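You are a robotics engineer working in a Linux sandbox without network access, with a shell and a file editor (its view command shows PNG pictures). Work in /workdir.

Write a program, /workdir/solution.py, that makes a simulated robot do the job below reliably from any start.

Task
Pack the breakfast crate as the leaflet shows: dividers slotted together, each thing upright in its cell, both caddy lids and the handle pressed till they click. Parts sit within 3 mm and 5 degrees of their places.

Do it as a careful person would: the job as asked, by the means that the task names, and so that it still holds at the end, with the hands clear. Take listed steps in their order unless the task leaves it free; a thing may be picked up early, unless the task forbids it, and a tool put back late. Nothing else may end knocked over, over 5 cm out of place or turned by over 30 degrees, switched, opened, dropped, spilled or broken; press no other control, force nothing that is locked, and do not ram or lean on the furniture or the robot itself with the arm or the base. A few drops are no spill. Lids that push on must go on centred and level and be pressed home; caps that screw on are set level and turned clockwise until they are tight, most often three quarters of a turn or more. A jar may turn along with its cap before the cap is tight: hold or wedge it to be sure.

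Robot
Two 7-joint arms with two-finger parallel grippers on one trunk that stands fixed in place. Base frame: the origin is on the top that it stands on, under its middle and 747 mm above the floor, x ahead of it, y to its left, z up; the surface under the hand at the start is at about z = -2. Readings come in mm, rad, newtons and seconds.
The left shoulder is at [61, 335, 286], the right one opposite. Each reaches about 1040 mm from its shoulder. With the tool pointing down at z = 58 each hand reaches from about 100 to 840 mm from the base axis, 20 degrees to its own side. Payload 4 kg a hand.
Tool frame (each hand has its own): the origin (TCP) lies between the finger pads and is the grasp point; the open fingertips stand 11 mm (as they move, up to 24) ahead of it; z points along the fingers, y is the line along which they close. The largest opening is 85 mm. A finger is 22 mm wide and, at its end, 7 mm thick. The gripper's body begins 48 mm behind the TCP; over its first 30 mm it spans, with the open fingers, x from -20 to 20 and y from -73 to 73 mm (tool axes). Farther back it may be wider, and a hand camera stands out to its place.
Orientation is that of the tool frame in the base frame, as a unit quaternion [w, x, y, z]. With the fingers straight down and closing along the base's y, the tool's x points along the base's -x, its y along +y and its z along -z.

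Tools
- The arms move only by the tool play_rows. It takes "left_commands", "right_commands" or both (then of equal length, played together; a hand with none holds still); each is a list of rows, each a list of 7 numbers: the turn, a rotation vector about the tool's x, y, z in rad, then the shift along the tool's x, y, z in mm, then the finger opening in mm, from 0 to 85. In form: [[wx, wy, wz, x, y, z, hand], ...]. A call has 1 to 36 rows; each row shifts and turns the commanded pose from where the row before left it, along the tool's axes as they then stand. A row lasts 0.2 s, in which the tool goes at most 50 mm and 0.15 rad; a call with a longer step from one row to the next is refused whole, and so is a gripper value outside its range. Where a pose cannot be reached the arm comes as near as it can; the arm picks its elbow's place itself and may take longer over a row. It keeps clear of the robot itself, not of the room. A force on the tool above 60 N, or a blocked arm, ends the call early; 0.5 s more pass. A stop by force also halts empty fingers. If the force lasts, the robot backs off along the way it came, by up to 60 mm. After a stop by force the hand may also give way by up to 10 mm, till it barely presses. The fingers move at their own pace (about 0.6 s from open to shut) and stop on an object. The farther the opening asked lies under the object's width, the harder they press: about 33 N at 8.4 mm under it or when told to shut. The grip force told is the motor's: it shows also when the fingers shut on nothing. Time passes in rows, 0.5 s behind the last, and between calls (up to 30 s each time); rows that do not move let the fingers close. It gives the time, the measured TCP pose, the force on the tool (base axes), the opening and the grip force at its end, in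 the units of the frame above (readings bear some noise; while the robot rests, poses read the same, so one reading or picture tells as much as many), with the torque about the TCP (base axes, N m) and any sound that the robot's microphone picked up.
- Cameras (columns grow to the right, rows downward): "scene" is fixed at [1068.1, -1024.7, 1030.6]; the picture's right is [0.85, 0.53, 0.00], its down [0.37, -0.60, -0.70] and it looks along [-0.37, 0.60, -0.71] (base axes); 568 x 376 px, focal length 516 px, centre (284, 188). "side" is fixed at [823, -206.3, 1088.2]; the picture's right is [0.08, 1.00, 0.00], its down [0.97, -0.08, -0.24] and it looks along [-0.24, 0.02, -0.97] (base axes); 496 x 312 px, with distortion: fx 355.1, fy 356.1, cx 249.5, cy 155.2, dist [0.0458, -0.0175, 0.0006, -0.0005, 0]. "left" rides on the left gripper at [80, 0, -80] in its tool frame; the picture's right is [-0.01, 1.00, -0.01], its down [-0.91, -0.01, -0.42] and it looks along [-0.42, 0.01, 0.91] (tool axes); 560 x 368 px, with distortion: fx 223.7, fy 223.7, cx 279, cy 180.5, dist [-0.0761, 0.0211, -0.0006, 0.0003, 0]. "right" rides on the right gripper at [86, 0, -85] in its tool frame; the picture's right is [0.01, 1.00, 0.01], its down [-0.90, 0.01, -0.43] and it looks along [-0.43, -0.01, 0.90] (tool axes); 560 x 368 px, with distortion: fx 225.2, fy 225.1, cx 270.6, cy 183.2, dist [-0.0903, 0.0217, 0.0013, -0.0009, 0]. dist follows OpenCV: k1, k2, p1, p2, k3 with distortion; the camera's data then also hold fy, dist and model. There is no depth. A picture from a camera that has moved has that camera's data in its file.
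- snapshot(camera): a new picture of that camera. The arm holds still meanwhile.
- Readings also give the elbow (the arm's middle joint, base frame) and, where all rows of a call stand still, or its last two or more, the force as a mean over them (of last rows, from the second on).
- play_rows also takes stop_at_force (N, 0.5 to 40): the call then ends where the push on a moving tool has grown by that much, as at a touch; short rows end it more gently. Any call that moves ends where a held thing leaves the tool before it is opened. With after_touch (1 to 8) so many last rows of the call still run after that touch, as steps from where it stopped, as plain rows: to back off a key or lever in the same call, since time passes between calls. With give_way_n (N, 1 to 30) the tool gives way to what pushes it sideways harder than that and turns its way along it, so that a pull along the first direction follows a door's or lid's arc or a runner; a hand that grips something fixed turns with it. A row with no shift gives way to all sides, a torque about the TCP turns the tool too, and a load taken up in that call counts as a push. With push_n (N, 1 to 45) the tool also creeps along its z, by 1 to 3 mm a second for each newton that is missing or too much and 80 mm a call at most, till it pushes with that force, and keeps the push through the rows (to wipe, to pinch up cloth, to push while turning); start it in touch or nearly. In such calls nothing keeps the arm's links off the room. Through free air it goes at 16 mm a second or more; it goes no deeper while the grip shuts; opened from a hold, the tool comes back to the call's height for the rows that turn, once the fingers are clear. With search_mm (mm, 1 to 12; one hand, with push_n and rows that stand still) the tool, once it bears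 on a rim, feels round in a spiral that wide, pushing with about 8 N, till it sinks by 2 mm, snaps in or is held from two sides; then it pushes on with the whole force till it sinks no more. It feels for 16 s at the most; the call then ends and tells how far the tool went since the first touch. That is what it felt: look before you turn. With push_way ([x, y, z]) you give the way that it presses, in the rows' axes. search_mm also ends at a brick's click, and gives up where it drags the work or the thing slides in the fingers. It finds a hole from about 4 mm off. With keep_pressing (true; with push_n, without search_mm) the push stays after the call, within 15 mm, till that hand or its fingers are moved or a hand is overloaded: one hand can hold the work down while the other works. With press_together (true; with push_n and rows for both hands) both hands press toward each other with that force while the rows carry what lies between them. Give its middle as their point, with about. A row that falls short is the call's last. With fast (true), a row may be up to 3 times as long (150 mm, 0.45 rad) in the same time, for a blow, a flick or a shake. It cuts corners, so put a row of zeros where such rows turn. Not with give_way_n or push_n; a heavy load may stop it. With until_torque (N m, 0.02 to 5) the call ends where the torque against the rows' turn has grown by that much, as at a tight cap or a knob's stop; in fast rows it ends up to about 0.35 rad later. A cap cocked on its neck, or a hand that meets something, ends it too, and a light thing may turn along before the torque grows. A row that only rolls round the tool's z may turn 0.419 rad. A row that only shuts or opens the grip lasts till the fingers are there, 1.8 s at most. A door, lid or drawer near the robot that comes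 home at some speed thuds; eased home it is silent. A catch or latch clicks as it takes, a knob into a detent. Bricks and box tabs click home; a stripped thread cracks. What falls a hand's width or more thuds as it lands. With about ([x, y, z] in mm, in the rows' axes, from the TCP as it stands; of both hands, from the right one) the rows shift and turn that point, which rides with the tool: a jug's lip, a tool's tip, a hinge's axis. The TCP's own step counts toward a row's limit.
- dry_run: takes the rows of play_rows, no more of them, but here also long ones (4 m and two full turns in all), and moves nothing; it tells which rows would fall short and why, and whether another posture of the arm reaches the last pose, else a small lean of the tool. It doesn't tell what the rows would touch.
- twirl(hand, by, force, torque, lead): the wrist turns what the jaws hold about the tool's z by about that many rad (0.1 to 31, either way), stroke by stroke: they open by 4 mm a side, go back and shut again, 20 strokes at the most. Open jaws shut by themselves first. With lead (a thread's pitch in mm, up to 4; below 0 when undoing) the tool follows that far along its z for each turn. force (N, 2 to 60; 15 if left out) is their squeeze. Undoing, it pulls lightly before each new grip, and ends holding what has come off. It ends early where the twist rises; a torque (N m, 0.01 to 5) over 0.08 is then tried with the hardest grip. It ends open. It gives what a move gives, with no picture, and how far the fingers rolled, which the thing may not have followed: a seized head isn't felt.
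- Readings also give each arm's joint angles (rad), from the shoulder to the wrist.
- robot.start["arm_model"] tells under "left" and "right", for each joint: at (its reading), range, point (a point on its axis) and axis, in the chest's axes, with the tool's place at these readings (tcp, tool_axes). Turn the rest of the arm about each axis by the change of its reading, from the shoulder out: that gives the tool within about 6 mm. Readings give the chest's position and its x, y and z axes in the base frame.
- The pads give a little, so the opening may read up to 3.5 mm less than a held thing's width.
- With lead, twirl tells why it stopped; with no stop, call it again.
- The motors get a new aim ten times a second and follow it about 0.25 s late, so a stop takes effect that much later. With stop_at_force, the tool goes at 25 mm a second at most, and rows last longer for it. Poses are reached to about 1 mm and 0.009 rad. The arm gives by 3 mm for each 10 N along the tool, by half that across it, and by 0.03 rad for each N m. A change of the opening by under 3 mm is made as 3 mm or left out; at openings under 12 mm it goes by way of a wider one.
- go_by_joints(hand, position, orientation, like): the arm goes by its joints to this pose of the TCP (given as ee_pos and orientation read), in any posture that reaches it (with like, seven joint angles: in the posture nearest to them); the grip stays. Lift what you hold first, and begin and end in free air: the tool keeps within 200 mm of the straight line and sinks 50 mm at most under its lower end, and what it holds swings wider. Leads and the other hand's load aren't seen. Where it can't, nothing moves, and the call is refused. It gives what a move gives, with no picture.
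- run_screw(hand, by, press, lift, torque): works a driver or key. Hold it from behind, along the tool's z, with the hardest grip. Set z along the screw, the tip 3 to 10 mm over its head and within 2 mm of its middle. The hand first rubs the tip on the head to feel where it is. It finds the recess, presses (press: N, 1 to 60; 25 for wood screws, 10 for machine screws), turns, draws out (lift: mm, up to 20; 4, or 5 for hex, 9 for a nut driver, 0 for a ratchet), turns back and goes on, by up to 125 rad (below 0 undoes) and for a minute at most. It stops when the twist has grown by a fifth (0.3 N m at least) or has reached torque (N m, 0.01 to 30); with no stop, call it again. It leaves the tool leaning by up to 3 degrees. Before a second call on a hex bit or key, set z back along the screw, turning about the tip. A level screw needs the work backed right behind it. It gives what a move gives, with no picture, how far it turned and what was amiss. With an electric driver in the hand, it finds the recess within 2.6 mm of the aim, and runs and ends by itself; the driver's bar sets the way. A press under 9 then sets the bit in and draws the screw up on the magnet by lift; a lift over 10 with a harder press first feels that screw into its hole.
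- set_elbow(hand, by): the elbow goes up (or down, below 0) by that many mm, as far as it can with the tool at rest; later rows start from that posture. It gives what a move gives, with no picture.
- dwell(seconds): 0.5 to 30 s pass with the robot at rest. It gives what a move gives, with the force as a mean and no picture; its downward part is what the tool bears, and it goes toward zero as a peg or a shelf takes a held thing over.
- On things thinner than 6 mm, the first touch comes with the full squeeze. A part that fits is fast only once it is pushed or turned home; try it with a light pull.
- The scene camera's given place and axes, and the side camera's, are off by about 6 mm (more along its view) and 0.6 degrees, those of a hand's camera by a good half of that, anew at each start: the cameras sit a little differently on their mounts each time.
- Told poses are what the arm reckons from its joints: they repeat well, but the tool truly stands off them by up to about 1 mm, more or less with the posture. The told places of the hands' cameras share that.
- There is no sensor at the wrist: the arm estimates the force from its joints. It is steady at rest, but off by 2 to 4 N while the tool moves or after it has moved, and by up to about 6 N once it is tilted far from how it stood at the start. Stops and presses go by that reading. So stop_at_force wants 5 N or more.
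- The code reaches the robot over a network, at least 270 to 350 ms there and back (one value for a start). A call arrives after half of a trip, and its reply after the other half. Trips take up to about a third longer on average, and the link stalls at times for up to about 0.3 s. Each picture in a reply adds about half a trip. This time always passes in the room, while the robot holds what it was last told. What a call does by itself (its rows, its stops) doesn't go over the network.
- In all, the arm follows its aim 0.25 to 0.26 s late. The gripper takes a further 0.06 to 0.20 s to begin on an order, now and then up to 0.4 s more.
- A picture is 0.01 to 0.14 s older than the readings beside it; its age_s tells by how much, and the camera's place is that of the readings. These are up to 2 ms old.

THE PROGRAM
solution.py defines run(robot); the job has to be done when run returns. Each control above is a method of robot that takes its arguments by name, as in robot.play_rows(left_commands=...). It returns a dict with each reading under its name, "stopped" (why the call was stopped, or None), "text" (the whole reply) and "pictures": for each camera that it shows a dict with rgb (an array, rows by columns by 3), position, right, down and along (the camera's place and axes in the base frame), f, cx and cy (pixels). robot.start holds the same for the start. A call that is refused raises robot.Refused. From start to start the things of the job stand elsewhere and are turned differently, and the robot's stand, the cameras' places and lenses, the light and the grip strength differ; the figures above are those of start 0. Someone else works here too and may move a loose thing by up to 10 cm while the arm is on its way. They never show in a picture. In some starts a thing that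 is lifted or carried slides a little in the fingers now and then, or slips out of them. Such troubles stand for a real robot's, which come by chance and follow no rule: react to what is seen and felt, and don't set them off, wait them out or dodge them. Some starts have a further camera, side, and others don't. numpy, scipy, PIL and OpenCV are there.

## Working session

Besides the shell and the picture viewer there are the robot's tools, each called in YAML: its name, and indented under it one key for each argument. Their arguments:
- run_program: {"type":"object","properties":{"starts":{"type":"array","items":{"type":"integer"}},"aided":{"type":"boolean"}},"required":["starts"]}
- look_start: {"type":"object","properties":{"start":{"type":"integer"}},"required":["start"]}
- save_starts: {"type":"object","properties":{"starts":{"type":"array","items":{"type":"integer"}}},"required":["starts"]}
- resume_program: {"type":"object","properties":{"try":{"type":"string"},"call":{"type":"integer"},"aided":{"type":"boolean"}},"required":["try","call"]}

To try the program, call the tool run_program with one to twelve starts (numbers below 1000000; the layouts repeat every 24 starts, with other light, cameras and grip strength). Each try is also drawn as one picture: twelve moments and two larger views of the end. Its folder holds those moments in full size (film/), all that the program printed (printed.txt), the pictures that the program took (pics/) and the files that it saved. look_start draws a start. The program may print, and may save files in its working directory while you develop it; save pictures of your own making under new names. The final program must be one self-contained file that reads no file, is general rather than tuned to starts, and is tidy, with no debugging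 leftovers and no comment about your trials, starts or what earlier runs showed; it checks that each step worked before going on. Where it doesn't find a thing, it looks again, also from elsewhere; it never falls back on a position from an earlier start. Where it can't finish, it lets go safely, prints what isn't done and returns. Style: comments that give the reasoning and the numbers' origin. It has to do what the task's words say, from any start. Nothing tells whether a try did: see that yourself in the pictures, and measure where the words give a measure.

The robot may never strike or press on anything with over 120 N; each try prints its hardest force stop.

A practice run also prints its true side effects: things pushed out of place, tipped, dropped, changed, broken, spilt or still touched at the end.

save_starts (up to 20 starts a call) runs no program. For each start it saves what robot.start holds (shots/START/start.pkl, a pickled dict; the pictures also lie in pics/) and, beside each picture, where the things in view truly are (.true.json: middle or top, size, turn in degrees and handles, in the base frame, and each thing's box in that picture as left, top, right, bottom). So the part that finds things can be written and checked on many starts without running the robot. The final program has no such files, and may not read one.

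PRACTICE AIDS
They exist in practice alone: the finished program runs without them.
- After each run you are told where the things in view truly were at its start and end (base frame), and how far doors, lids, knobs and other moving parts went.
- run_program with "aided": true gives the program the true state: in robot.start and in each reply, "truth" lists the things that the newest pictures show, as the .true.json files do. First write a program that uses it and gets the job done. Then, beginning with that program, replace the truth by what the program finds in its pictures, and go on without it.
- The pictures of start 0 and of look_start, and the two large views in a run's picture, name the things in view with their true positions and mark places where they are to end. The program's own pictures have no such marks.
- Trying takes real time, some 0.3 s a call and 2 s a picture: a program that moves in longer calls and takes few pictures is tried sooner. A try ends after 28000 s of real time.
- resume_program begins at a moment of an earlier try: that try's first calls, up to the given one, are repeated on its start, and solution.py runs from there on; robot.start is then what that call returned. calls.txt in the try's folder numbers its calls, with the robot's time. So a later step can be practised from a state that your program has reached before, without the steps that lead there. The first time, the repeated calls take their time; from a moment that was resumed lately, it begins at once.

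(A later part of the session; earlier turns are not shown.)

```bash
cd /workdir; cat src/f_round.py
```

```text
def ground(board, points):
    """The height of the board, or beside it of the table, under the points."""
    return board.pose.p[2] - BOARD_THICKNESS * board.scale * (norm(past_board(board, points)) > 0)


def past_board(board, points):
    """The level way from the board's edge out to each point; zero over the board."""
    local = board.pose.local(points)
    low, high = board.scale * np.array([BOARD_X, BOARD_Y, (-1e4, 1e4)]).T
    return (local - np.clip(local, low, high)) @ board.pose.R.T


def over_crate(board, points):
    return (np.abs(board.pose.local(points)[..., :2]) < vec(96, 126) * board.scale).all(-1)


def stroke_votes(view, pixels, strokes):
    """How well edges run along the strokes at these pixels, 0 to 1."""
    du, dv = np.moveaxis(unit(strokes), -1, 0)
    field = view.sample(pixels, view.field)
    return np.maximum(field[..., 0] * (du * du - dv * dv) - field[..., 1] * (2 * du * dv), 0) ** 2


def mean_votes(views, centres, votes_in):
    """The mean of votes_in(view, which centres) over those views that show each centre."""
    total, count = np.zeros(len(centres)), np.zeros(len(centres))
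    for view in views:
        pixels, seen = view.project(centres)
        seen[seen] = view.open[pixels[seen, 1].astype(int), pixels[seen, 0].astype(int)]
        if seen.any():
            weight = np.minimum(1, (350 / norm(centres[seen] - view.pose.p)) ** 2)      # far views tell less
            total[seen] += weight * votes_in(view, seen)
            count[seen] += weight
    return total / (count + 0.5)


def rim_votes(views, centres, axes, radius):
    """How well each circle shows."""
    turns = np.array([level(a)[:2] for a in np.arange(16) * np.pi / 8], np.float32)
    first = unit(cross(axes, EX))
    spokes = radius * np.stack([first, cross(axes, first)], 1)

    def votes_in(view, seen):
        ends = [view.project(centres[seen, None] + k * spokes[seen])[0].astype(np.float32) for k in (-1, 1)]
        middle, halves = (ends[1] + ends[0]).mean(1, keepdims=True) / 2, (ends[1] - ends[0]) / 2
        return stroke_votes(view, middle + turns @ halves, np.roll(turns, 4, 0) @ halves).mean(1)
    return mean_votes(views, centres, votes_in)


def flank_votes(views, centres, axes, radius):
    """How well both flanks of each 40 mm length of cylinder show."""
    shares = np.linspace(0, 1, 5, dtype=np.float32)[:, None]

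    def votes_in(view, seen):
        aside = radius * unit(cross(axes[seen], centres[seen] - view.pose.p))
        flanks = []
        for flank in (centres[seen] - aside, centres[seen] + aside):
            a, b = (view.project(flank + k * axes[seen])[0][:, None].astype(np.float32) for k in (-20, 20))
            flanks.append(stroke_votes(view, a + shares * (b - a), b - a).mean(1))
        return np.sqrt(flanks[0] * flanks[1])
    return mean_votes(views, centres, votes_in)


def disc(middle, reach, pitches, angle=0.0):
    xs, ys = (np.arange(-reach, reach + 1, pitch) for pitch in pitches)
    points = grid_points(Pose(rot(angle * UP), middle), xs, ys).reshape(-1, 3)
    return points[norm(points - middle) < reach]


def on_table(board, points):
    """Those of the points that lie over the table, put down onto it or the board."""
    x = board.pose.local(points)[:, 0]
    points = points[(x < 250) & (points[:, 0] > -30)]
    points[:, 2] = ground(board, points)
    return points


def standing_guesses(shape, board, views, middle, reach, most):
    feet = on_table(board, disc(middle, reach, (2.5, 2.5)))
    inside = over_crate(board, feet)        # what has dropped there stands in a cell or on the dividers
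    feet = np.vstack([feet[~inside], *(feet[inside] + (FLOOR + z) * board.scale * UP for z in (0, DIVIDER_HEIGHT))])
    axes = np.tile(UP, (len(feet), 1))
    if shape is LID:        # a lid that is partly on the board slopes from its edge down to the table
        out = past_board(board, feet)
        slope = np.where(norm(out) < LID.radius, BOARD_THICKNESS / (LID.radius + norm(out)), 0) * (norm(out) > 0)
        axes = unit(axes + slope[:, None] * unit(out))
        feet[:, 2] += LID.radius * slope
    radius, height = board.scale * shape.profile[-2 if shape is SHAKER else -1]
    scores = rim_votes(views, feet + height * axes, axes, radius)
    return [Pose(turn_onto(UP, axes[k]), feet[k]) for k in best_apart(feet, scores, 15, most, 0.25)]


def fallen_guesses(board, leaflet, views, middle, reach, most):
    """Poses somewhere along the axes of things that lie, or lean on the leaflet."""
    radius = 21 * board.scale
    centres, axes = [], []
    for angle in np.arange(0, 360, 7.5) * DEG:
        spots = on_table(board, disc(middle, reach, (14, 2.5), angle))
        x, y, _ = leaflet.pose.local(spots).T
        for rise in np.arange(0, 45, 13) * DEG:
            if rise and level(angle) @ leaflet.pose.x < -0.3:
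                centres.append(spots[(abs(x - 20) < 45) & (abs(y) < 240)] + (radius + 35 * np.sin(rise)) * UP)
            elif not rise and angle < np.pi:
                centres.append(spots + radius * UP)
            else:
                continue
            axes.append(np.tile(np.cos(rise) * level(angle) + np.sin(rise) * UP, (len(centres[-1]), 1)))
    scores = np.concatenate([flank_votes(views, *pair, radius) for pair in zip(centres, axes)])
    centres, axes = np.concatenate(centres), np.concatenate(axes)
    return [Pose(turn_onto(UP, axes[k]), centres[k]) for k in best_apart(centres, scores, 30, most, 0.12)]


def crate_guesses(board, views, others, most):
    """Poses somewhere along the axes of things that have dropped into or onto the crate, at any slant."""
    centres = board.pose(np.random.default_rng(0).uniform((-100, -130, 45), (100, 130, 140), (80000, 3)))
    centres = centres[abs(others.near(board.middle, 200).distance(centres) - 30) < 12]       # it rests on something
    axes = [np.cos(rise) * level(angle) + np.sin(rise) * UP for rise in np.arange(0, 91, 10) * DEG
            for angle in np.arange(0, 360, 10 / np.cos(rise)) * DEG]
    scores = np.array([flank_votes(views, centres, np.tile(axis, (len(centres), 1)), 21 * board.scale) for axis in axes])
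    return [Pose(turn_onto(UP, axes[scores[:, k].argmax()]), centres[k])
            for k in best_apart(centres, scores.max(0), 15, most, 0.25)]


def find_leaflet(board, views):
    """The leaflet stands on the table behind the board; it is looked for at all turns up to 24 degrees."""
    tries = []
    for angle in np.arange(-24, 25, 4) * DEG:
        guess = Body("leaflet", LEAFLET, Pose(board.pose.R @ rot(angle * UP), board.point(-230, -20, -6)), 1.0)
        tries.append(fit(shift_search(guess, views, (70, 120, 0), 5), views, reaches=(10, 6, 3), free="xyY"))
    best = max(tries, key=lambda body: support(body, views, within=3)[0])
    return fit(best, views, reaches=(6, 3, 2), free="xyzYs")


def skin(body, eye, heights, angles):
    """Points on the side of a round thing that faces the eye: heights by angles."""
    facing = heading(body.pose.local(eye))
    heights, out = np.array(heights, float), np.array([level(facing + a) for a in angles])
    return body.pose(body.scale * (body.shape.radius_at(heights)[:, None, None] * out + heights[:, None, None] * UP))


def plain_spots(body, eye):
    """Points at which a part shows its own colour to the eye."""
    if not isinstance(body.shape, Lathe):
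        side = np.sign(body.pose.local(eye)[1])
        return np.array([body.point(x, 2 * side, body.shape.height - 8) for x in (-75, -45, -15, 15, 45, 75)])
    steep = unit(eye - body.middle) @ body.pose.z
    flank = skin(body, eye, body.shape.plain, (-0.7, 0, 0.7)).reshape(-1, 3)
    top = np.array([body.point(*13 * level(a)[:2], body.shape.height) for a in range(6)])
    return np.vstack([flank[:9 * (abs(steep) < 0.93)], top[:6 * (steep > 0.5 and body.shape is not CADDY)]])


def colour_of(body, views, others=None):
    """A part's tones against the leaflet's white; None if none of its plain parts is in sight."""
    tones = []
    for view in views:
        points = plain_spots(body, view.pose.p)
        rgb = view.sample(view.project(points)[0][None])[0, view.sees(points, others)]
        tones += list(tones_of(rgb / view.mount.white))
    lit = 0.75 * abs(body.pose.y[2]) * (body.shape in (LONG, SHORT))     # a divider's face is lighter when it looks up
    return np.median(tones, 0) - (lit, 0, 0) if tones else None


def set_white(leaflet, views):
    """Takes a camera's colour cast and brightness from the leaflet's paper."""
    card = leaflet.pose * Pose(rot(60 * DEG * EY))
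    points = grid_points(card, np.arange(-270, 0, 15), np.arange(-180, 181, 15)).reshape(-1, 3)
    rgb = np.concatenate([view.sample(view.project(points)[0][None])[0, view.sees(points)] for view in views])
    views[0].mount.white = np.percentile(rgb, 70, axis=0) / 200


# The round things: shape, and tones in white light (brightness, red against green, yellow against blue).
ROUND = {
    "milk": (BOTTLE, (5.4, 0, 0)), "orange juice": (BOTTLE, (4.8, 0.54, 0.82)),
    "berry juice": (BOTTLE, (4.6, 0.39, -0.21)), "water": (BOTTLE, (4.9, -0.28, -0.35)),
    "tea": (CADDY, (4.35, -0.39, 0.16)), "muesli": (TUBE, (4.7, -0.68, -0.28)),
    "biscuits": (TUBE, (5.1, 0.43, 0.04)), "coffee": (CADDY, (4.25, 0.28, 0.3)),
    "tea lid": (LID, (4.8, -0.43, 0.15)), "coffee lid": (LID, (4.7, 0.31, 0.28)),
    "jam": (JAR, (4.5, 0.93, 0.37)), "salt": (SHAKER, (5.35, 0, 0)),
    "pepper": (SHAKER, (4.2, 0, 0)), "honey": (JAR, (4.9, 0.19, 0.86))}
WOODS = {"divider": (4.2, 0.35, 0.48), "handle": (4.75, 0.37, 0.42)}


def colour_gap(tones, name):
    """How far tones lie from a thing's own, in units of their usual spread.

    Sheen halves or doubles a colour's strength but leaves its hue, so strong colours count by hue alone.
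    """
    def scaled(t):
        return np.r_[t[0] / 0.25, t[1:] / np.hypot(0.5, norm(t[1:])) / 0.15]

    own = vec(*ROUND[name][1] if name in ROUND else WOODS["handle" if name == "handle" else "divider"])
    return 1.5 if tones is None else norm(scaled(tones) - scaled(own))


def rating(body, views, others, name=None):
    """How surely the pictures show this part here: 0.6 to 0.9 where it is, mostly below 0.4 elsewhere."""
    share, count = support(body, views, others, 1.3)
    penalty = 0.02 * colour_gap(colour_of(body, views, others), name or body.name) ** 2
    if isinstance(body.shape, Lathe):       # a shiny flank may mirror the table, so a clear outline outweighs any colour
        penalty = 0.35 * np.tanh(penalty / 0.35)
    return share * count / (count + 5) - penalty


def ink(body, views, height):
    """How much print there is at a height of a round thing: brightness that changes along its axis."""
    amounts = [0.0]
    for view in views:
        points = skin(body, view.pose.p, height + np.arange(-9, 10), np.linspace(-1, 1, 21))
        if abs(unit(view.pose.p - body.middle) @ body.pose.z) < 0.8 and view.sees(points[::9, 10]).all():
            light = tones_of(view.sample(view.project(points)[0]))[..., 0]
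            amounts.append(np.abs(light[3:] - light[:-3]).mean())
    return sum(amounts)


def upended(body):
    return body.at(body.pose.turned(rot(np.pi * body.pose.x), body.middle))


def best_views(views, point, most):
    """The nearest of the views that show a point."""
    return sorted((v for v in views if v.sees(point[None])[0]), key=lambda v: norm(v.pose.p - point))[:most]


def settle_fallen(shape, guess, scale, views, others):
    """A shape laid along the guessed axis, at the place and with the end up that suit the pictures best."""
    body = Body("", shape, guess.shifted(-guess.z * shape.height / 2), scale)
    tries = [body] if guess.z[2] > 0.1 else [body, upended(body)]
    for body in tries:
        fit(shift_search(body, views, (0, 0, 50), 2, others, body.pose.R), views, others, (5, 3, 2))
    body = max(tries, key=lambda b: support(b, views, others, 1.3)[0])
    if shape in (TUBE, CADDY, SHAKER) and abs(body.pose.z[2]) < 0.15:      # their ends look alike
        body = max(body, upended(body), key=lambda b: ink(b, views, shape.lettering))
    return body


def overlap(a, b):
    """Whether b reaches into the core of the round thing a: half as wide, and 6 mm short of either end."""
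    core = np.clip(a.shape.cloud * (0.5, 0.5, 1), (-99, -99, 6), a.shape.height - 6)
    return b.solids.distance(a.pose(core * a.scale)).min() < 0


def find_round(names, board, leaflet, views, middle, reach, known, carried):
    """Those of the named round things that are within reach of a point; `known` bodies are in the way.

    The crate's many edges can mimic a thing, so only what has been `carried` is looked for there.
    """
    found = {}

    def in_the_way(but=None):
        return Solids.join(body.solids for body in [*known, *found.values()] if body is not but)

    def choose(bodies, least):
        rated, others = [], in_the_way()
        for body in bodies:
            near = best_views(views, body.middle, 7)
            rated += [(rating(body, near, others, name), name, body) for name in names
                      if ROUND[name][0] is body.shape and (name in carried or not over_crate(board, body.middle))]
        for value, name, body in sorted(rated, key=lambda entry: -entry[0]):
            if value > least and name not in found and not any(overlap(body, b) for b in [*known, *found.values()]):
                found[name] = body

    def missing_shapes():
        return list(dict.fromkeys(ROUND[name][0] for name in names if name not in found))

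    def settled(guesses):
        others = in_the_way()
        return [settle_fallen(shape, pose, board.scale, best_views(views, pose.p, 4), others)
                for pose in [pose for pose in guesses if others.distance(pose.p) > 10][:14]
                for shape in missing_shapes() if shape is not LID]

    def colour_costs(body):
        tones = colour_of(body, best_views(views, body.middle, 7), in_the_way(body))
        return [colour_gap(tones, name) ** 2 if ROUND[name][0] is body.shape else np.inf for name in names]

    standing = []
    for shape in missing_shapes():
        for pose in standing_guesses(shape, board, views, middle, reach, 8):
            askew = shape is LID or over_crate(board, pose.p)
            around = ground(board, pose.p + 15 * np.array([level(a) for a in range(6)]))
            for z in {pose.p[2]} if askew else set(around):     # at the board's edge: on it or beside it
                body = Body("", shape, Pose(pose.R, (*pose.p[:2], z)), board.scale)
                standing.append(fit(body, best_views(views, body.top, 7), in_the_way(), (5, 3, 2),
                                    "xyzRP" if askew else "xy"))
    choose(standing, 0.55)
    if set(missing_shapes()) - {LID}:
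        choose(standing + settled(fallen_guesses(board, leaflet, views, middle, reach, 30)), 0.42)
    if set(missing_shapes()) - {LID} and carried & set(names) - set(found):
        choose(settled(crate_guesses(board, best_views(views, board.top, 4), in_the_way(), 14)), 0.45)
    # Things of one shape differ only in colour: their names are shared out so that the colours suit best in all.
    _, order = linear_sum_assignment(np.reshape([colour_costs(body) for body in found.values()], (-1, len(names))))
    return [Body(names[k], body.shape, body.pose, body.scale) for k, body in zip(order, found.values())]


def strip_guesses(views, middle, reach, heights, width, halves):
    """Strips, by the edges on both sides: (half length, pose of the strip's middle), the best first.

    In each third of its length either edge lies at one of the heights. So a strip may climb along its length, and one
    as wide as a divider's face may slope sideways.
    """
    pitch, layers, step, guesses = 1.5, range(len(heights)), heights[1] - heights[0], []
    cells = pitch * np.arange(-int(reach / pitch), int(reach / pitch) + 1)
    fields = [edge_field(views, grid_points(Pose(p=(*middle[:2], z)), cells, cells)) for z in heights]
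    slopes = {(a, b): np.arcsin((b - a) * step / width) for a in layers for b in layers
              if abs((b - a) * step) <= 0.9 * width * (width > 30)}
    lies = [(a, b, k) for a, b in slopes for k in (range(-3, 4) if abs(a - b) < 2 else [0])
            if (a - k, b - k) in slopes and (a + k, b + k) in slopes]
    for angle, half in itertools.product(np.arange(-90, 90, 1.25) * DEG, halves):
        edges = [cv2.blur(-turned_field(field, angle), (3 if width > 10 else 1, 1)) for field in fields]
        third, votes = round(2 * half / 3 / pitch), {}
        for (a, b), slope in slopes.items():
            aside = round(width / 2 * np.cos(slope) / pitch)
            # Where the edges are missing a longer strip loses, where they go on it gains.
            votes[a, b] = cv2.blur(np.minimum(np.roll(edges[a], aside, 1), np.roll(edges[b], -aside, 1)), (1, third)) - 0.22
        for a, b, k in lies:
            score = votes[a - k, b - k][:-2 * third] + votes[a, b][third:-third] + votes[a + k, b + k][2 * third:]
            for i, j in peaks(score, (41, 5), 8) if score.max() > 0 else ():
                plane = Pose(rot(angle * UP), (*middle[:2], (heights[a] + heights[b]) / 2))
                lean = rot(-np.arctan(k * step / (third * pitch)) * EY) @ rot(slopes[a, b] * EX)
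                guesses.append((half * score[i, j], half, plane * Pose(lean, (cells[i + third], cells[j], 0))))
    return [guess[1:] for guess in sorted(guesses, key=lambda guess: -guess[0])]


def settle_bar(guesses, kinds, views, others, free):
    """The best fit from some guesses. Glare may hide part of a long bar, so each length is tried from either end."""
    tries = [Body(bar.name, shape, bar.pose * Pose(p=(x * bar.scale, 0, 0)), bar.scale) for bar in guesses
             for shape in kinds for x in {bar.shape.half - shape.half, 0, shape.half - bar.shape.half}]
    for body in tries:
        fit(shift_search(body, views, (16, 2, 0), 1, others, body.pose.R), views, others, (5, 3), "xyzY")
        fit(body, views, others, (4, 2, 1.5), free, Pose(body.pose.R, body.middle))
    return max(tries, key=lambda body: evidence(body, views, others))


def bars_apart(bars, known, gap, most):
    """The first few of the bars whose spines keep a gap from the known bodies and from each other."""
    kept = []
    for bar in bars:
        z = HANDLE_BAR if bar.shape is HANDLE else 30
        spine = np.linspace(*(bar.point(k * bar.shape.half, 0, z) for k in (-0.7, 0.7)), 9)
        if len(kept) < most and Solids.join(b.solids for b in known + kept).distance(spine).min() > gap:
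            kept.append(bar)
    return kept


def standing_bars(shapes, board, views, middle, reach, known):
    """Dividers on edge, or handles on their legs, that may be near a point."""
    by_half = {shape.half * board.scale: shape for shape in shapes}
    name, height, width = ("handle", HANDLE_BAR, 18) if HANDLE in shapes else ("", DIVIDER_HEIGHT, 4)
    tops = board.point(0, 0, height)[2] - vec(0, BOARD_THICKNESS)
    bars = bars_apart((Body(name, by_half[half], backed(pose, height * board.scale), board.scale)
                       for half, pose in strip_guesses(views, middle, reach, tops, width, by_half)), known, 9, len(shapes) + 3)
    for k, bar in enumerate(bars):
        others = Solids.join(b.solids for b in known + bars[:len(shapes)] if b is not bar)
        bars[k] = settle_bar([bar], by_half.values(), views, others, "xyzPY")
        yield rating(bars[k], views, others), bars[k]


def slots_seen(divider, views):
    """How much the places of a divider's slots differ from the wood beside them."""
    points = np.array([[divider.point(x + aside, 0, z) for aside in (-7, 0, 7)] for x, z in divider.shape.slots])
    steps = [np.diff(tones_of(view.sample(view.project(points)[0])), 2, 1)[view.sees(points[:, 1])] for view in views]
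    return norm(np.concatenate(steps)).sum() / (sum(map(len, steps)) + 1)


def fallen_bars(shapes, board, views, middle, reach, known):
    """Dividers or handles that may lie or lean near a point. Edges close to known bodies are theirs and don't count."""
    scale, others = board.scale, Solids.join(b.solids for b in known).grown(2.5)
    if HANDLE in shapes:        # its bar is the strip; the legs may point any way
        model, pivot, heights, width = Body("handle", HANDLE, None, scale), HANDLE_BAR, np.arange(0, 140, 8), 18
    else:
        model, pivot, heights, width = Body("", SHORT, None, scale), DIVIDER_HEIGHT / 2, np.arange(-6, 66, 7), 45 * scale

    def best(bars, within):
        return sorted(bars, key=lambda bar: -evidence(bar, best_views(views, bar.middle, 5), others, within))

    strips = strip_guesses(views, middle, reach, board.pose.p[2] + heights, width, [model.shape.half * scale])
    guesses = [model.at(backed(pose * Pose(rot(90 * DEG * EX)), pivot * scale)) for _, pose in strips[:1500]]
    for bar in bars_apart(best(guesses, 2), known, 1, 10):
        near, axle = best_views(views, bar.middle, 5), bar.point(0, 0, pivot)
        if bar.shape is HANDLE:
            rolled = [bar.at(bar.pose.turned(rot(roll * DEG * bar.pose.x), axle)) for roll in range(0, 360, 5)]
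            bar = settle_bar(best(rolled, 4)[:3], [HANDLE], near, others, "xyzRPY")
        else:
            bar = settle_bar([bar], set(shapes), near, others, "xyzRPY")
            if abs(bar.pose.z[2]) < 0.12 and bar.middle[2] < ground(board, bar.middle) + 5:     # flat, but for the fit's error
                bar.pose = bar.pose.turned(turn_onto(bar.pose.z, level(heading(bar.pose.z))), bar.middle)
            bar = max(bar, upended(bar), key=lambda b: slots_seen(b, near))
            if slots_seen(bar, near) < 0.25:        # true slots give 0.4 to 2, plain wood up to 0.15
                continue
        if DEBUG: DEBUG.append((len(strips), bar.shape.half, round(rating(bar, near, others), 2), round(evidence(bar, near, others)), round(bar.tilt / DEG), bar.middle.round(), bar.shape is HANDLE or (round(float(slots_seen(bar, near)), 2), round(float(slots_seen(upended(bar), near)), 2))))  #DBG
        # Among so many guesses, a few odd edges fit well by chance; a true bar shows 100 points' evidence or more.
        yield rating(bar, near, others) * np.clip(evidence(bar, near, others) / 130, 0, 1), bar


def find_bars(shapes, board, views, middle, reach, known):
    """Dividers, or the handle, near a point: one for each of `shapes` at the most."""
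    missing, rated, found = list(shapes), [], []
    for candidates, least in ((standing_bars, 0.57), (fallen_bars, 0.45)):
        if missing:
            rated += candidates(missing, board, views, middle, reach, known + found)
        for value, bar in sorted(rated, key=lambda pair: -pair[0]):
            if value > least and bar.shape in missing and bars_apart([bar], found, 1, 1):
                missing.remove(bar.shape)
                found.append(bar)
    return found
DEBUG = []  #DBG
```

```bash
cd /workdir; cat src/g_arm.py src/h_grasp.py
```

```text
# ----------------------------------------------------------------------------------------------
# Moving an arm
# ----------------------------------------------------------------------------------------------

FLIP = np.diag([1.0, -1, -1])


def tool_axes(way, yaw):
    """A tool that points down with its x (the camera's side) at this heading, then leans onto `way`."""
    return turn_onto(-UP, way) @ rot(yaw * UP) @ FLIP


def posture(hand, pose):
    """The arm with its elbow up: elbow, wrist, bend of the wrist and roll of the last joint."""
    wrist = pose((0, 0, -WRIST_TO_TCP))
    span = wrist - SHOULDER[hand]
    side = unit(cross(UP, span))
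    cosine = (UPPER_ARM ** 2 + span @ span - FOREARM ** 2) / (2 * UPPER_ARM * norm(span))
    elbow = SHOULDER[hand] + UPPER_ARM * rot(-side * np.arccos(np.clip(cosine, -1, 1))) @ unit(span)
    forearm = unit(wrist - elbow)
    hinge = unit(cross(forearm, pose.z))
    if hinge @ side < -0.5:
        hinge = -hinge
    return elbow, wrist, angle_between(forearm, pose.z), np.arctan2(hinge @ pose.x, -hinge @ pose.y)


def strain(hand, pose):
    """How near a pose takes the arm to an end of its range: 0 is at ease, 1 is at the end."""
    _, wrist, bend, roll = posture(hand, pose)
    span = wrist - SHOULDER[hand]
    return max(0, (norm(span) - 650) / 80, (330 - norm(span)) / 75, (160 - norm(span[:2])) / 100,
               (bend - 1.7) / 0.33, (abs(roll) - 2.2) / 0.8, (0.45 - bend) / 0.5)


def wound_yaw(hand, pose):
    """The tool's yaw, counted so that going from one value to another never passes the wrist's stop."""
    yaw = heading(turn_onto(pose.z, -UP) @ pose.x)
    _, wrist, _, roll = posture(hand, pose)
    near = heading(wrist - SHOULDER[hand]) + roll
    return near + wrap(yaw - near)


def glide(hand, start, end, pace, swing=0.14):
    """Poses from start (left out) to end on a straight line, at most `pace` mm and `swing` rad apart."""
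    distance, angle = start.gap(end)
    if angle < 0.6:
        count = int(max(distance / pace, angle / swing)) + 1
        return [start.toward(end, (k + 1) / count) for k in range(count)]
    first, last = wound_yaw(hand, start), wound_yaw(hand, end)
    leans = [rotvec(turn_onto(-UP, pose.z)) for pose in (start, end)]
    count = int(max(distance / pace, angle / swing)) + 1
    while True:
        poses = [Pose(rot(leans[0] + t * (leans[1] - leans[0])) @ rot((first + t * (last - first)) * UP) @ FLIP,
                      start.p + t * (end.p - start.p)) for t in np.linspace(0, 1, count + 1)]
        widest = max(a.gap(b)[1] for a, b in zip(poses, poses[1:]))
        if widest <= swing:
            return poses[1:]
        count = int(count * widest / swing) + 1


def raised(hand, pose, height):
    """A pose lifted to a height, and drawn in toward the shoulder as far as that would overstretch the arm."""
    span, rise = pose((0, 0, -WRIST_TO_TCP)) - SHOULDER[hand], max(height - pose.p[2], 0)
    excess = norm(span[:2]) - np.sqrt(max(norm(span), 710) ** 2 - (span[2] + rise) ** 2)
    return pose.shifted(rise * UP - max(excess, 0) * level(heading(span)))


def planned_solids(hand, pose):
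    return arm_solids(hand, pose, posture(hand, pose)[0], 85)


def arm_room(hand, pose, solids):
    """The room between some solids and the forearm, whose radius is 55 mm."""
    return solids.distance(np.linspace(*posture(hand, pose)[:2], 6)).min() - 55


def best_first(options, deduction):
    """Yields (merit, option) from the best down. The costly deduction is worked out only where it matters."""
    queue = [(-merit, k, False, option) for k, (merit, option) in enumerate(options)]
    heapq.heapify(queue)
    while queue:
        cost, k, final, option = heapq.heappop(queue)
        if final:
            yield -cost, option
        elif (extra := deduction(option)) < np.inf:
            heapq.heappush(queue, (cost + extra, k, True, option))


def alike(a, b):
    """Two tool poses of which one won't do where the other didn't."""
    distance, angle = a.gap(b)
    return distance < 25 and angle < 25 * DEG


class Trouble(Exception):
    """A step did not work as planned."""


class Arm:
    def __init__(self, cell, hand):
        self.cell, self.hand, self.side = cell, hand, np.sign(SHOULDER[hand][1])
        self.opening = 85.0
        self.camera = self.pose.inverse() * cell.first_views[hand].told
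        self.load = self.hold = None        # the body in the fingers, and its pose in the tool frame
        self.least_width = 0.0              # fingers that come closer than this have lost their load

    @property
    def pose(self):
        return tool_pose(self.cell.readings, self.hand)

    @property
    def width(self):
        return self.cell.readings[self.hand + "_gripper_width"]

    @property
    def force(self):  #DBG
        return vec(*self.cell.readings[self.hand + "_ft_force"])  #DBG

    @property  #DBG
    def other(self):
        return self.cell.arms[HANDS[self.hand == HANDS[0]]]

    @property
    def solids(self):
        return robot_solids(self.cell.readings, [self.hand])

    @property
    def cargo(self):
        return self.hold(self.load.shape.cloud * self.load.scale) if self.load else np.zeros((0, 3))

    def take_up(self, body):
        # A part may slide onto a neck that is 5 mm narrower; the thinnest part is 4 mm thick.
        self.load, self.hold, self.least_width = body, self.pose.inverse() * body.pose, max(self.width - 7, 2)
        self.cell.carried.add(body.name)

    def route(self, corners, pace, swing=0.14):
        """Poses a row apart. The arm lags its aim, so it rests for a row at each corner so as not to cut it."""
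        poses = []
        for a, b in chain([self.pose, *corners]):
            poses += [a] + glide(self.hand, a, b, pace, swing)
        return poses[1:]

    def rows(self, poses):
        return {self.hand + "_commands": [[*map(float, (*rotvec(a.R.T @ b.R), *a.local(b.p), self.opening))]
                                          for a, b in chain([self.pose] + poses)]}

    def can(self, corners):
        try:
            text = self.cell.robot.dry_run(**self.rows(self.route(corners, 400, 0.7)))["text"]
        except self.cell.robot.Refused:
            return False
        if "every row is in reach" not in text: print("   dry", self.hand, text[:300])  #DBG
        return "every row is in reach" in text

    def play(self, poses, **options):
        """Plays poses, a row each and 36 to a call. Returns why it was stopped, if it was."""
        for first in range(0, len(poses), 36):
            if stopped := self.cell.call("play_rows", **self.rows(poses[first:first + 36]), **options)["stopped"]:
                return stopped

    def go(self, corners, pace, **options):
        return self.play(self.route(corners, pace), **options)

    def wiggle(self, corners, pace, **options):
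        """Goes in level circles of four rows. Their 2 mm exceed the parts' play and the arm's give together, so the
        loose crate is shaken into line; else a divider rubs at one end, cocks and jams like a drawer."""
        poses = self.route(corners, pace)
        return self.play([pose.shifted(2 * level(k * np.pi / 2)) for k, pose in enumerate(poses)] + poses[-1:], **options)

    def settle(self, pose):
        """A short way in free air, unless the tool is there to within the arm's own scatter."""
        distance, angle = pose.gap(self.pose)
        if (distance > 1.2 or angle > 0.6 * DEG) and (stopped := self.go([pose], 20)):
            raise Trouble(stopped)

    def feel_to(self, pose):
        """Goes slowly and stops at a touch: 9 N, twice the force's error. Returns whether there was one."""
        return bool(self.go([pose], 3, stop_at_force=9))

    def touch_down(self, pose):
        """Lowers to the pose and a little further, till the tool bears on something and stays behind its aim."""
        for depth in (4, 8, 12, 16):
            goal = pose.shifted(-depth * UP)
            if self.feel_to(goal) or self.pose.p[2] - goal.p[2] > 1.5:
                return

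    def thread(self, seat):
        """Takes a divider past the crate's rim and down its grooves, to 3 mm over its seat.

        It has only 0.6 mm of play at each end, less than the cameras tell. So one end dips in well inside its wall
        and works its way up to it; then the other end is sure to be clear of the rim. A groove's mouth is 5 mm wide,
        so the divider sways only a little while an end enters, and is wiggled in full once both are in.
        """
        def tool(along, height, dip):
            tilt = rot(dip / self.load.shape.half * EY)
            return seat * Pose(tilt, (along, 0, (RIM - FLOOR + height) * self.load.scale)) * self.hold.inverse()

        self.go([tool(-2.2, 7, 4.5)], 3)
        start, poses = self.pose, []
        for corner, sway in (((-2.2, 3, 4.5), (0, 0)), ((-2.2, 0, 4.5), (0, 1)), ((2.2, 0, 4.5), (0, 2)),
                             ((2.6, -3, 0), (0, 1)), ((1.7, -8, 0), (2, 2)), ((0, -29, 0), (2, 2))):
            for pose in glide(self.hand, start, tool(*corner), 0.5):
                poses.append(pose.shifted(seat.R @ ((*sway, 0) * level(len(poses) * np.pi / 2))))
            start = tool(*corner)
        self.play(poses + [start], stop_at_force=12)

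    def stir(self, pose):
        """Rubs in a small circle round a pose's plumb line, 2 mm (4 N) into the touch, to find a slot."""
        middle = pose.shifted((self.pose.p[2] - pose.p[2] - 2) * UP)
        self.play([middle.shifted(1.2 * level(a)) for a in np.arange(0, 7, 0.6)] + [middle])

    def rise(self, height, pace=15):
        self.go([self.pose.shifted(height * UP)], pace)

    def grip(self, opening):
        if opening != self.opening:
            self.opening = float(np.clip(opening, 0, 85))
            self.play([self.pose])

    def let_go(self, opening, back=60):
        self.load = None
        self.grip(opening)
        self.go([backed(self.pose, back)], 15)

    def ways_to(self, goal):
        """Clear ways to a pose, the lowest first: straight, over the top, or in a bow round the shoulder."""
        start, cargo = self.pose, self.cargo
        known = Solids.join([self.cell.obstacles(self.load), self.other.solids])
        # Things may have been moved unseen, so a longer way stays above the tallest of them everywhere.
        aloft = Solids.join([known, self.cell.layer(BOTTLE.height - 6)]) if norm((goal.p - start.p)[:2]) > 30 else known

        def clear(corners, obstacles, margin):
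            poses = [pose for a, b in chain(corners) for pose in glide(self.hand, a, b, 20, 0.15)]
            return all(strain(self.hand, pose) < 1.1 and clearance([pose], self.opening, obstacles, cargo) > margin
                       for pose in poses)

        tight = [min(clearance([pose], self.opening, known, cargo) - 1, 4) for pose in (start, goal)]
        if clear([start, goal], aloft, 18) or alike(start, goal) and clear([start, goal], known, min(tight)):
            yield [goal]
        low = min(start.p[2], goal.p[2])
        for bow, height in itertools.product((0, 120, 240), low + vec(0, 25, 50, 80, 120, 170, 230, 300)):
            over = [raised(self.hand, pose, height) for pose in (start, goal)]
            if bow:
                poses = glide(self.hand, *over, 20)
                middle = poses[len(poses) // 2]
                over.insert(1, middle.shifted(bow * level(heading(middle.p - SHOULDER[self.hand]))))
            if clear(over, aloft, 18) and clear([start, over[0]], known, tight[0]) \
                    and clear([over[-1], goal], known, tight[1]):
                yield [b for a, b in chain([start, *over, goal]) if max(a.gap(b)) > 1e-3]

    def travel(self, goal, then=()):
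        """Goes through free air to a pose from which the poses `then` are in reach too. Returns whether it could."""
        while self.pose.gap(goal)[0] > 8 or self.pose.gap(goal)[1] > 3 * DEG:
            for corners in itertools.islice(self.ways_to(goal), 0, 7, 3):
                if self.can([*corners, *then]):
                    if stopped := self.go(corners, 40):
                        raise Trouble(stopped)
                    return True
            if not self.unwind():
                print("   no way", self.hand, goal.p.round(), goal.z.round(2))  #DBG
                return False
        return True

    def unroll(self):
        """The last joint starts near one of its stops, where `posture` can't tell which; this rolls it half way back."""
        turn = -0.5 * self.side * self.cell.readings[self.hand + "_joint angles"][6]
        self.play([self.pose * Pose(rot(share * turn * UP)) for share in np.arange(1, 12) / 11])

    def unwind(self):
        """The elbow drifts round as the arm works; this brings it back on top. Returns whether it did."""
        def wound():
            return abs(self.cell.readings[self.hand + "_joint angles"][2]) > 0.5

        pose = raised(self.hand, self.pose, 340)
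        if not wound() or strain(self.hand, pose) > 0.9 or clearance([pose], 85, self.other.solids) < 30:
            return False
        _, wrist, bend, roll = posture(self.hand, pose)
        like = [-self.side * heading(wrist - SHOULDER[self.hand]), 0.4, 0, 1.4, 0, bend, -self.side * roll]
        self.go([pose], 40)
        try:
            self.cell.call("go_by_joints", hand=self.hand, position=pose.p.tolist(), like=[*map(float, like)],
                           orientation=np.roll(Rotation.from_matrix(pose.R).as_quat(), 1).tolist())
        except self.cell.robot.Refused:
            return False
        return not wound()

    def park(self):
        """Out to the arm's own side, high above everything. Returns whether it went."""
        out = vec(300, 170 * self.side, 80)
        pose = Pose(tool_axes(-UP, heading(out)), SHOULDER[self.hand] + out)
        went = not alike(pose, self.pose) and self.travel(pose)
        if went:
            self.unwind()
        return went

    def crowded(self, poses):
        other = self.other.solids
        return min(clearance(poses, 85, other, self.cargo), arm_room(self.hand, poses[0], other)) < 25

    def reach(self, goal, then):
        """Like travel, but the other arm makes way where it has to."""
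        if self.crowded([goal, *then]):
            self.other.park()
        return self.travel(goal, then) or self.other.park() and self.travel(goal, then)

    def viewpoint(self, eye, target, yaw):
        """The tool's pose that puts its camera at `eye`, aimed at `target`, the tool's x about at `yaw`."""
        along = unit(target - eye)
        right = unit(cross(along, level(yaw)))
        return Pose(np.array([right, cross(along, right), along]).T, eye) * self.camera.inverse()

    def take_post(self, options, keep_off=None):
        """Takes the open hand to the best of some (merit, pose) that it reaches with ease. Returns whether it could."""
        arms = Solids.join([self.other.solids, keep_off or self.other.solids])
        obstacles = Solids.join([self.cell.obstacles(), arms])

        def deduction(pose):
            effort = strain(self.hand, pose)
            if effort > 0.85 or arm_room(self.hand, pose, arms) < 30 or clearance([pose], 85, obstacles) < 30:
                return np.inf
            return 20 * max(0, effort - 0.45)

        tried = []
        for _, pose in best_first(options, deduction):
            if not any(alike(pose, other) for other in tried):
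                if self.travel(pose):
                    self.grip(0 if self.load else 85)
                    return True
                tried.append(pose)
            if len(tried) == 4:
                break
        return False

    def face(self, eye, target, yaw):
        """Takes the camera to that viewpoint or near it."""
        steps = range(-200, 201, 40)
        return self.take_post((-np.hypot(dx, dy) / 50 - abs(turn) / 30,
                               self.viewpoint(eye + (dx, dy, 0), target, yaw + turn * DEG))
                              for dx, dy, turn in itertools.product(steps, steps, range(-60, 61, 30)))

    def look(self):
        return self.cell.snapshot(self.hand)


class Cell:
    """The robot, and what it knows of the table."""

    def __init__(self, robot):
        self.robot, self.readings = robot, robot.start
        self.mounts = {name: Mount() for name in robot.start["pictures"]}
        self.first_views = {name: View(picture, self.mounts[name], robot_solids(self.readings))
                            for name, picture in robot.start["pictures"].items()}
        self.arms = {hand: Arm(self, hand) for hand in HANDS}
        self.crate = self.leaflet = None
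        self.board = None       # the crate as it stood at first, which gives the board's frame
        self.bodies = {}        # the parts whose places are known, by name
        self.lost = {}          # where the parts were last that have yet to be looked for
        self.carried = set()    # the names of the parts that have been in a hand
        self.packed = set()     # the names of the parts in the crate
        self.task = None        # the name of the part that is being worked on
        self.clicked = set()    # the names of those at which a click was heard

    def call(self, name, **arguments):
        self.readings = getattr(self.robot, name)(**arguments)
        if any(sound in str(self.readings.get("heard")) for sound in ("snap", "click")):
            self.clicked.add(self.task)
        for arm in self.arms.values():
            if arm.load:
                arm.load.pose = arm.pose * arm.hold
                if arm.width < arm.least_width:
                    self.lose(arm.load)
                    raise Trouble("it slipped out of the fingers")
        return self.readings

    def snapshot(self, camera):
        picture = self.robot.snapshot(camera=camera)["pictures"][camera]
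        return View(picture, self.mounts[camera], robot_solids(self.readings))

    def lose(self, body):
        self.lost[body.name] = self.bodies.pop(body.name)
        self.packed.discard(body.name)
        for arm in self.arms.values():
            if arm.load is body:
                arm.load = None

    def known(self, *but):
        return [body for body in (self.crate, self.leaflet, *self.bodies.values()) if body and body not in but]

    def around(self, *but):
        """What may hide a thing from a camera."""
        return Solids.join(body.solids for body in self.known(*but))

    def layer(self, height):
        """All the space up to a height over the board."""
        return Solids.box((-2000, 2000), (-2000, 2000), (-500, height)).placed(self.board.pose, self.board.scale)

    def obstacles(self, *but):
        """What a hand may run into. Before the first look round, that is all up to the handle's height."""
        posts = [Solids.rod((0, 0, 0), (0, 0, 900), 30), Solids.rod((0, 0, 0), (0, 0, 20), 55)]
        posts += [Solids.rod(shoulder * (1, 1, 0), shoulder + 120 * UP, 60) for shoulder in SHOULDER.values()]
        board = Solids.join([Solids.box(BOARD_X, BOARD_Y, (-50, 0)), RACK]).placed(self.board.pose, self.board.scale)
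        # The slightest touch topples the handle where it stands loose, so it gets a wider berth.
        things = [body.solids.grown(8 * (body.shape is HANDLE and body.tilt < 0.2 and "handle" not in self.packed))
                  for body in self.known(*but)]
        return Solids.join([*things, *posts, board, self.layer(-BOARD_THICKNESS if self.leaflet else 135)])


# ----------------------------------------------------------------------------------------------
# Grasps
# ----------------------------------------------------------------------------------------------

class Grasp:
    """A tool pose in a body's frame, with the width held, the opening on the way in, and a merit (0 at best)."""

    def __init__(self, tips, way, yaw, width, opening, merit):
        self.pose = Pose(tool_axes(way, yaw), tips - way * tip_reach(width))
        self.width, self.opening, self.merit = width, opening, merit
        self.rub = 0.0      # how much deeper it is aimed, so that the closing tips are sure to sweep the table


def top_grasps(body, pitches=(0, -12, 12, -24, 24)):
    """Grasps from above, with which a thing can go into its place.

    The hand may lean in the plane of its pads, which leaves the thing upright: 12 degrees add 64 mm to its reach.
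    """
    shape, scale, yaws = body.shape, body.scale, (0, np.pi)
    if shape is HANDLE:
        width, kinds = BAR_WIDTH * scale, [(0, 26, 45, 0)]     # place along the part, depth, opening, merit
    elif shape in (LONG, SHORT):
        # A deep grip near the middle holds best; between close neighbours a narrow, shallow one has to do.
        width, kinds = 4 * scale, [(x * scale, depth, opening, -abs(x) / 30 + (depth - 24) / 6 + 1 - 16 / opening)
                                   for x in ((0, -30, 30, -60, 60) if shape is LONG else (0, -55, 55))
                                   for depth in (24, 5.2) for opening in (16, 11, 8)]
    else:
        # As deep as leaves the fingertips above the dividers, and for a lid above the table.
        depth = {BOTTLE: 18, TUBE: 25, CADDY: 24, JAR: 17, SHAKER: 23, LID: 11.5}[shape]
        width, yaws = 2 * scale * shape.radius_at(shape.height - np.arange(depth - 4)).max(), np.arange(0, 360, 15) * DEG
        kinds = [(0, depth * scale, width + spare, 1.3 - 24 / spare) for spare in (9, 18)]
    return [Grasp(vec(x, 0, body.height - depth + 0.1 * abs(pitch)),
                  np.sin(pitch * DEG) * level(yaw) - np.cos(pitch * DEG) * UP, yaw, width, opening, merit - abs(pitch) / 8)
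            for x, depth, opening, merit in kinds for pitch in pitches for yaw in yaws]


def side_grasps(body):
    """Grasps across a round thing that leave its top 40 mm free for the other hand."""
    grasps = []
    for z, pitch, around in itertools.product(np.arange(13, min(body.height - 42, 62), 8), (-35, -18, 0, 18, 35),
                                              np.arange(-45, 46, 15)):
        out = level(heading(body.pose.R[2]) + around * DEG)
        way = -np.cos(pitch * DEG) * out - np.sin(pitch * DEG) * UP
        width = 2 * body.scale * body.shape.radius_at(z / body.scale)
        merit = -abs(z - 0.4 * body.height) / 20 - abs(pitch) / 20 - abs(around) / 15
        grasps += [Grasp(z * UP + past * way, way, heading(out) + yaw, width, width + spare, merit + 1.2 - 24 / spare)
                   for yaw in (0, np.pi) for past, spare in ((13, 20), (13, 10), (5, 6))]
    return grasps


def end_grasps(body):
    """Grasps toward one end of a fallen divider or handle, which leave its middle free for the other hand."""
    if body.shape is HANDLE:    # each kind: the roll round the part's length, the width held, the tips' way past the axle
        axle, ends, kinds = HANDLE_BAR, (70, 95), [(roll, BAR_WIDTH, past) for roll in range(45, 316, 15) for past in (7.5, 18)]
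    else:
        axle, ends, kinds = DIVIDER_HEIGHT / 2, (54, 76), [(180, 4, 2), *itertools.product((90, 270), [44], (1.8, 7))]
    grasps = []
    for (roll, width, past), end, side, pitch, yaw, spare in itertools.product(
            kinds, ends, (-1, 1), (0, -15, 15), (0, np.pi), (6, 18)):
        way = np.sin(pitch * DEG) * EX - np.cos(pitch * DEG) * UP
        grasp = Grasp(vec(side * end, 0, 0.1 * abs(pitch) - past), way, yaw, width * body.scale, width * body.scale + spare,
                      past / 6 - end / 25 - abs(pitch) / 8 - 18 / spare)
        grasp.pose = Pose(rot(roll * DEG * EX), axle * body.scale * UP) * grasp.pose
        grasp.rub = 2.5 * (past < 2)
        grasps.append(grasp)
    return [grasp for grasp in grasps + top_grasps(body) if (body.pose * grasp.pose).z[2] < -0.5]


def grasps_of(body):
    return (top_grasps if body.tilt < 30 * DEG else side_grasps if body.name in ROUND else end_grasps)(body)


def by_top(hold):
    return hold.z[2] < -0.8


def room_for(pose, opening, width, obstacles):
    """The room that the fingers have on their way in to a grasp and as they close."""
    room = clearance([pose], width, obstacles)
    return room if room < -6 else min(room, clearance([backed(pose, back) for back in (0, 15, 60)], opening, obstacles))


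def cramp(room):
    """What a lack of room takes off a grasp's merit. Places are known to about 1 mm, so below that it is steep."""
    return 10 * max(0.8 - room, 0) + 0.4 * max(8 - room, 0) if room > -6 else np.inf


def effort(hand, pose):
    """What an awkward posture takes off a merit."""
    worst = max(strain(hand, pose), strain(hand, backed(pose, 70)))
    return 8 * worst ** 2 + 0.4 * abs(posture(hand, pose)[3]) if worst < 1 else np.inf


def meeting_axes(give, take):
    """Turns of a body at which two hands, with these poses in its frame, come from either side and from above."""
    across = unit(give.z - take.z)
    down = unit(give.z + take.z - 0.01 * give.x)
    own = np.array([across, unit(cross(down, across)), unit(cross(across, cross(down, across)))])
    return [rot(bearing * DEG * UP) @ rot(tilt * DEG * EX) @ rot(slope * DEG * EY) @ FLIP @ own
            for bearing in range(0, 360, 15) for tilt in (-40, -20, 0, 20, 40) for slope in (-15, 0, 15)]
```

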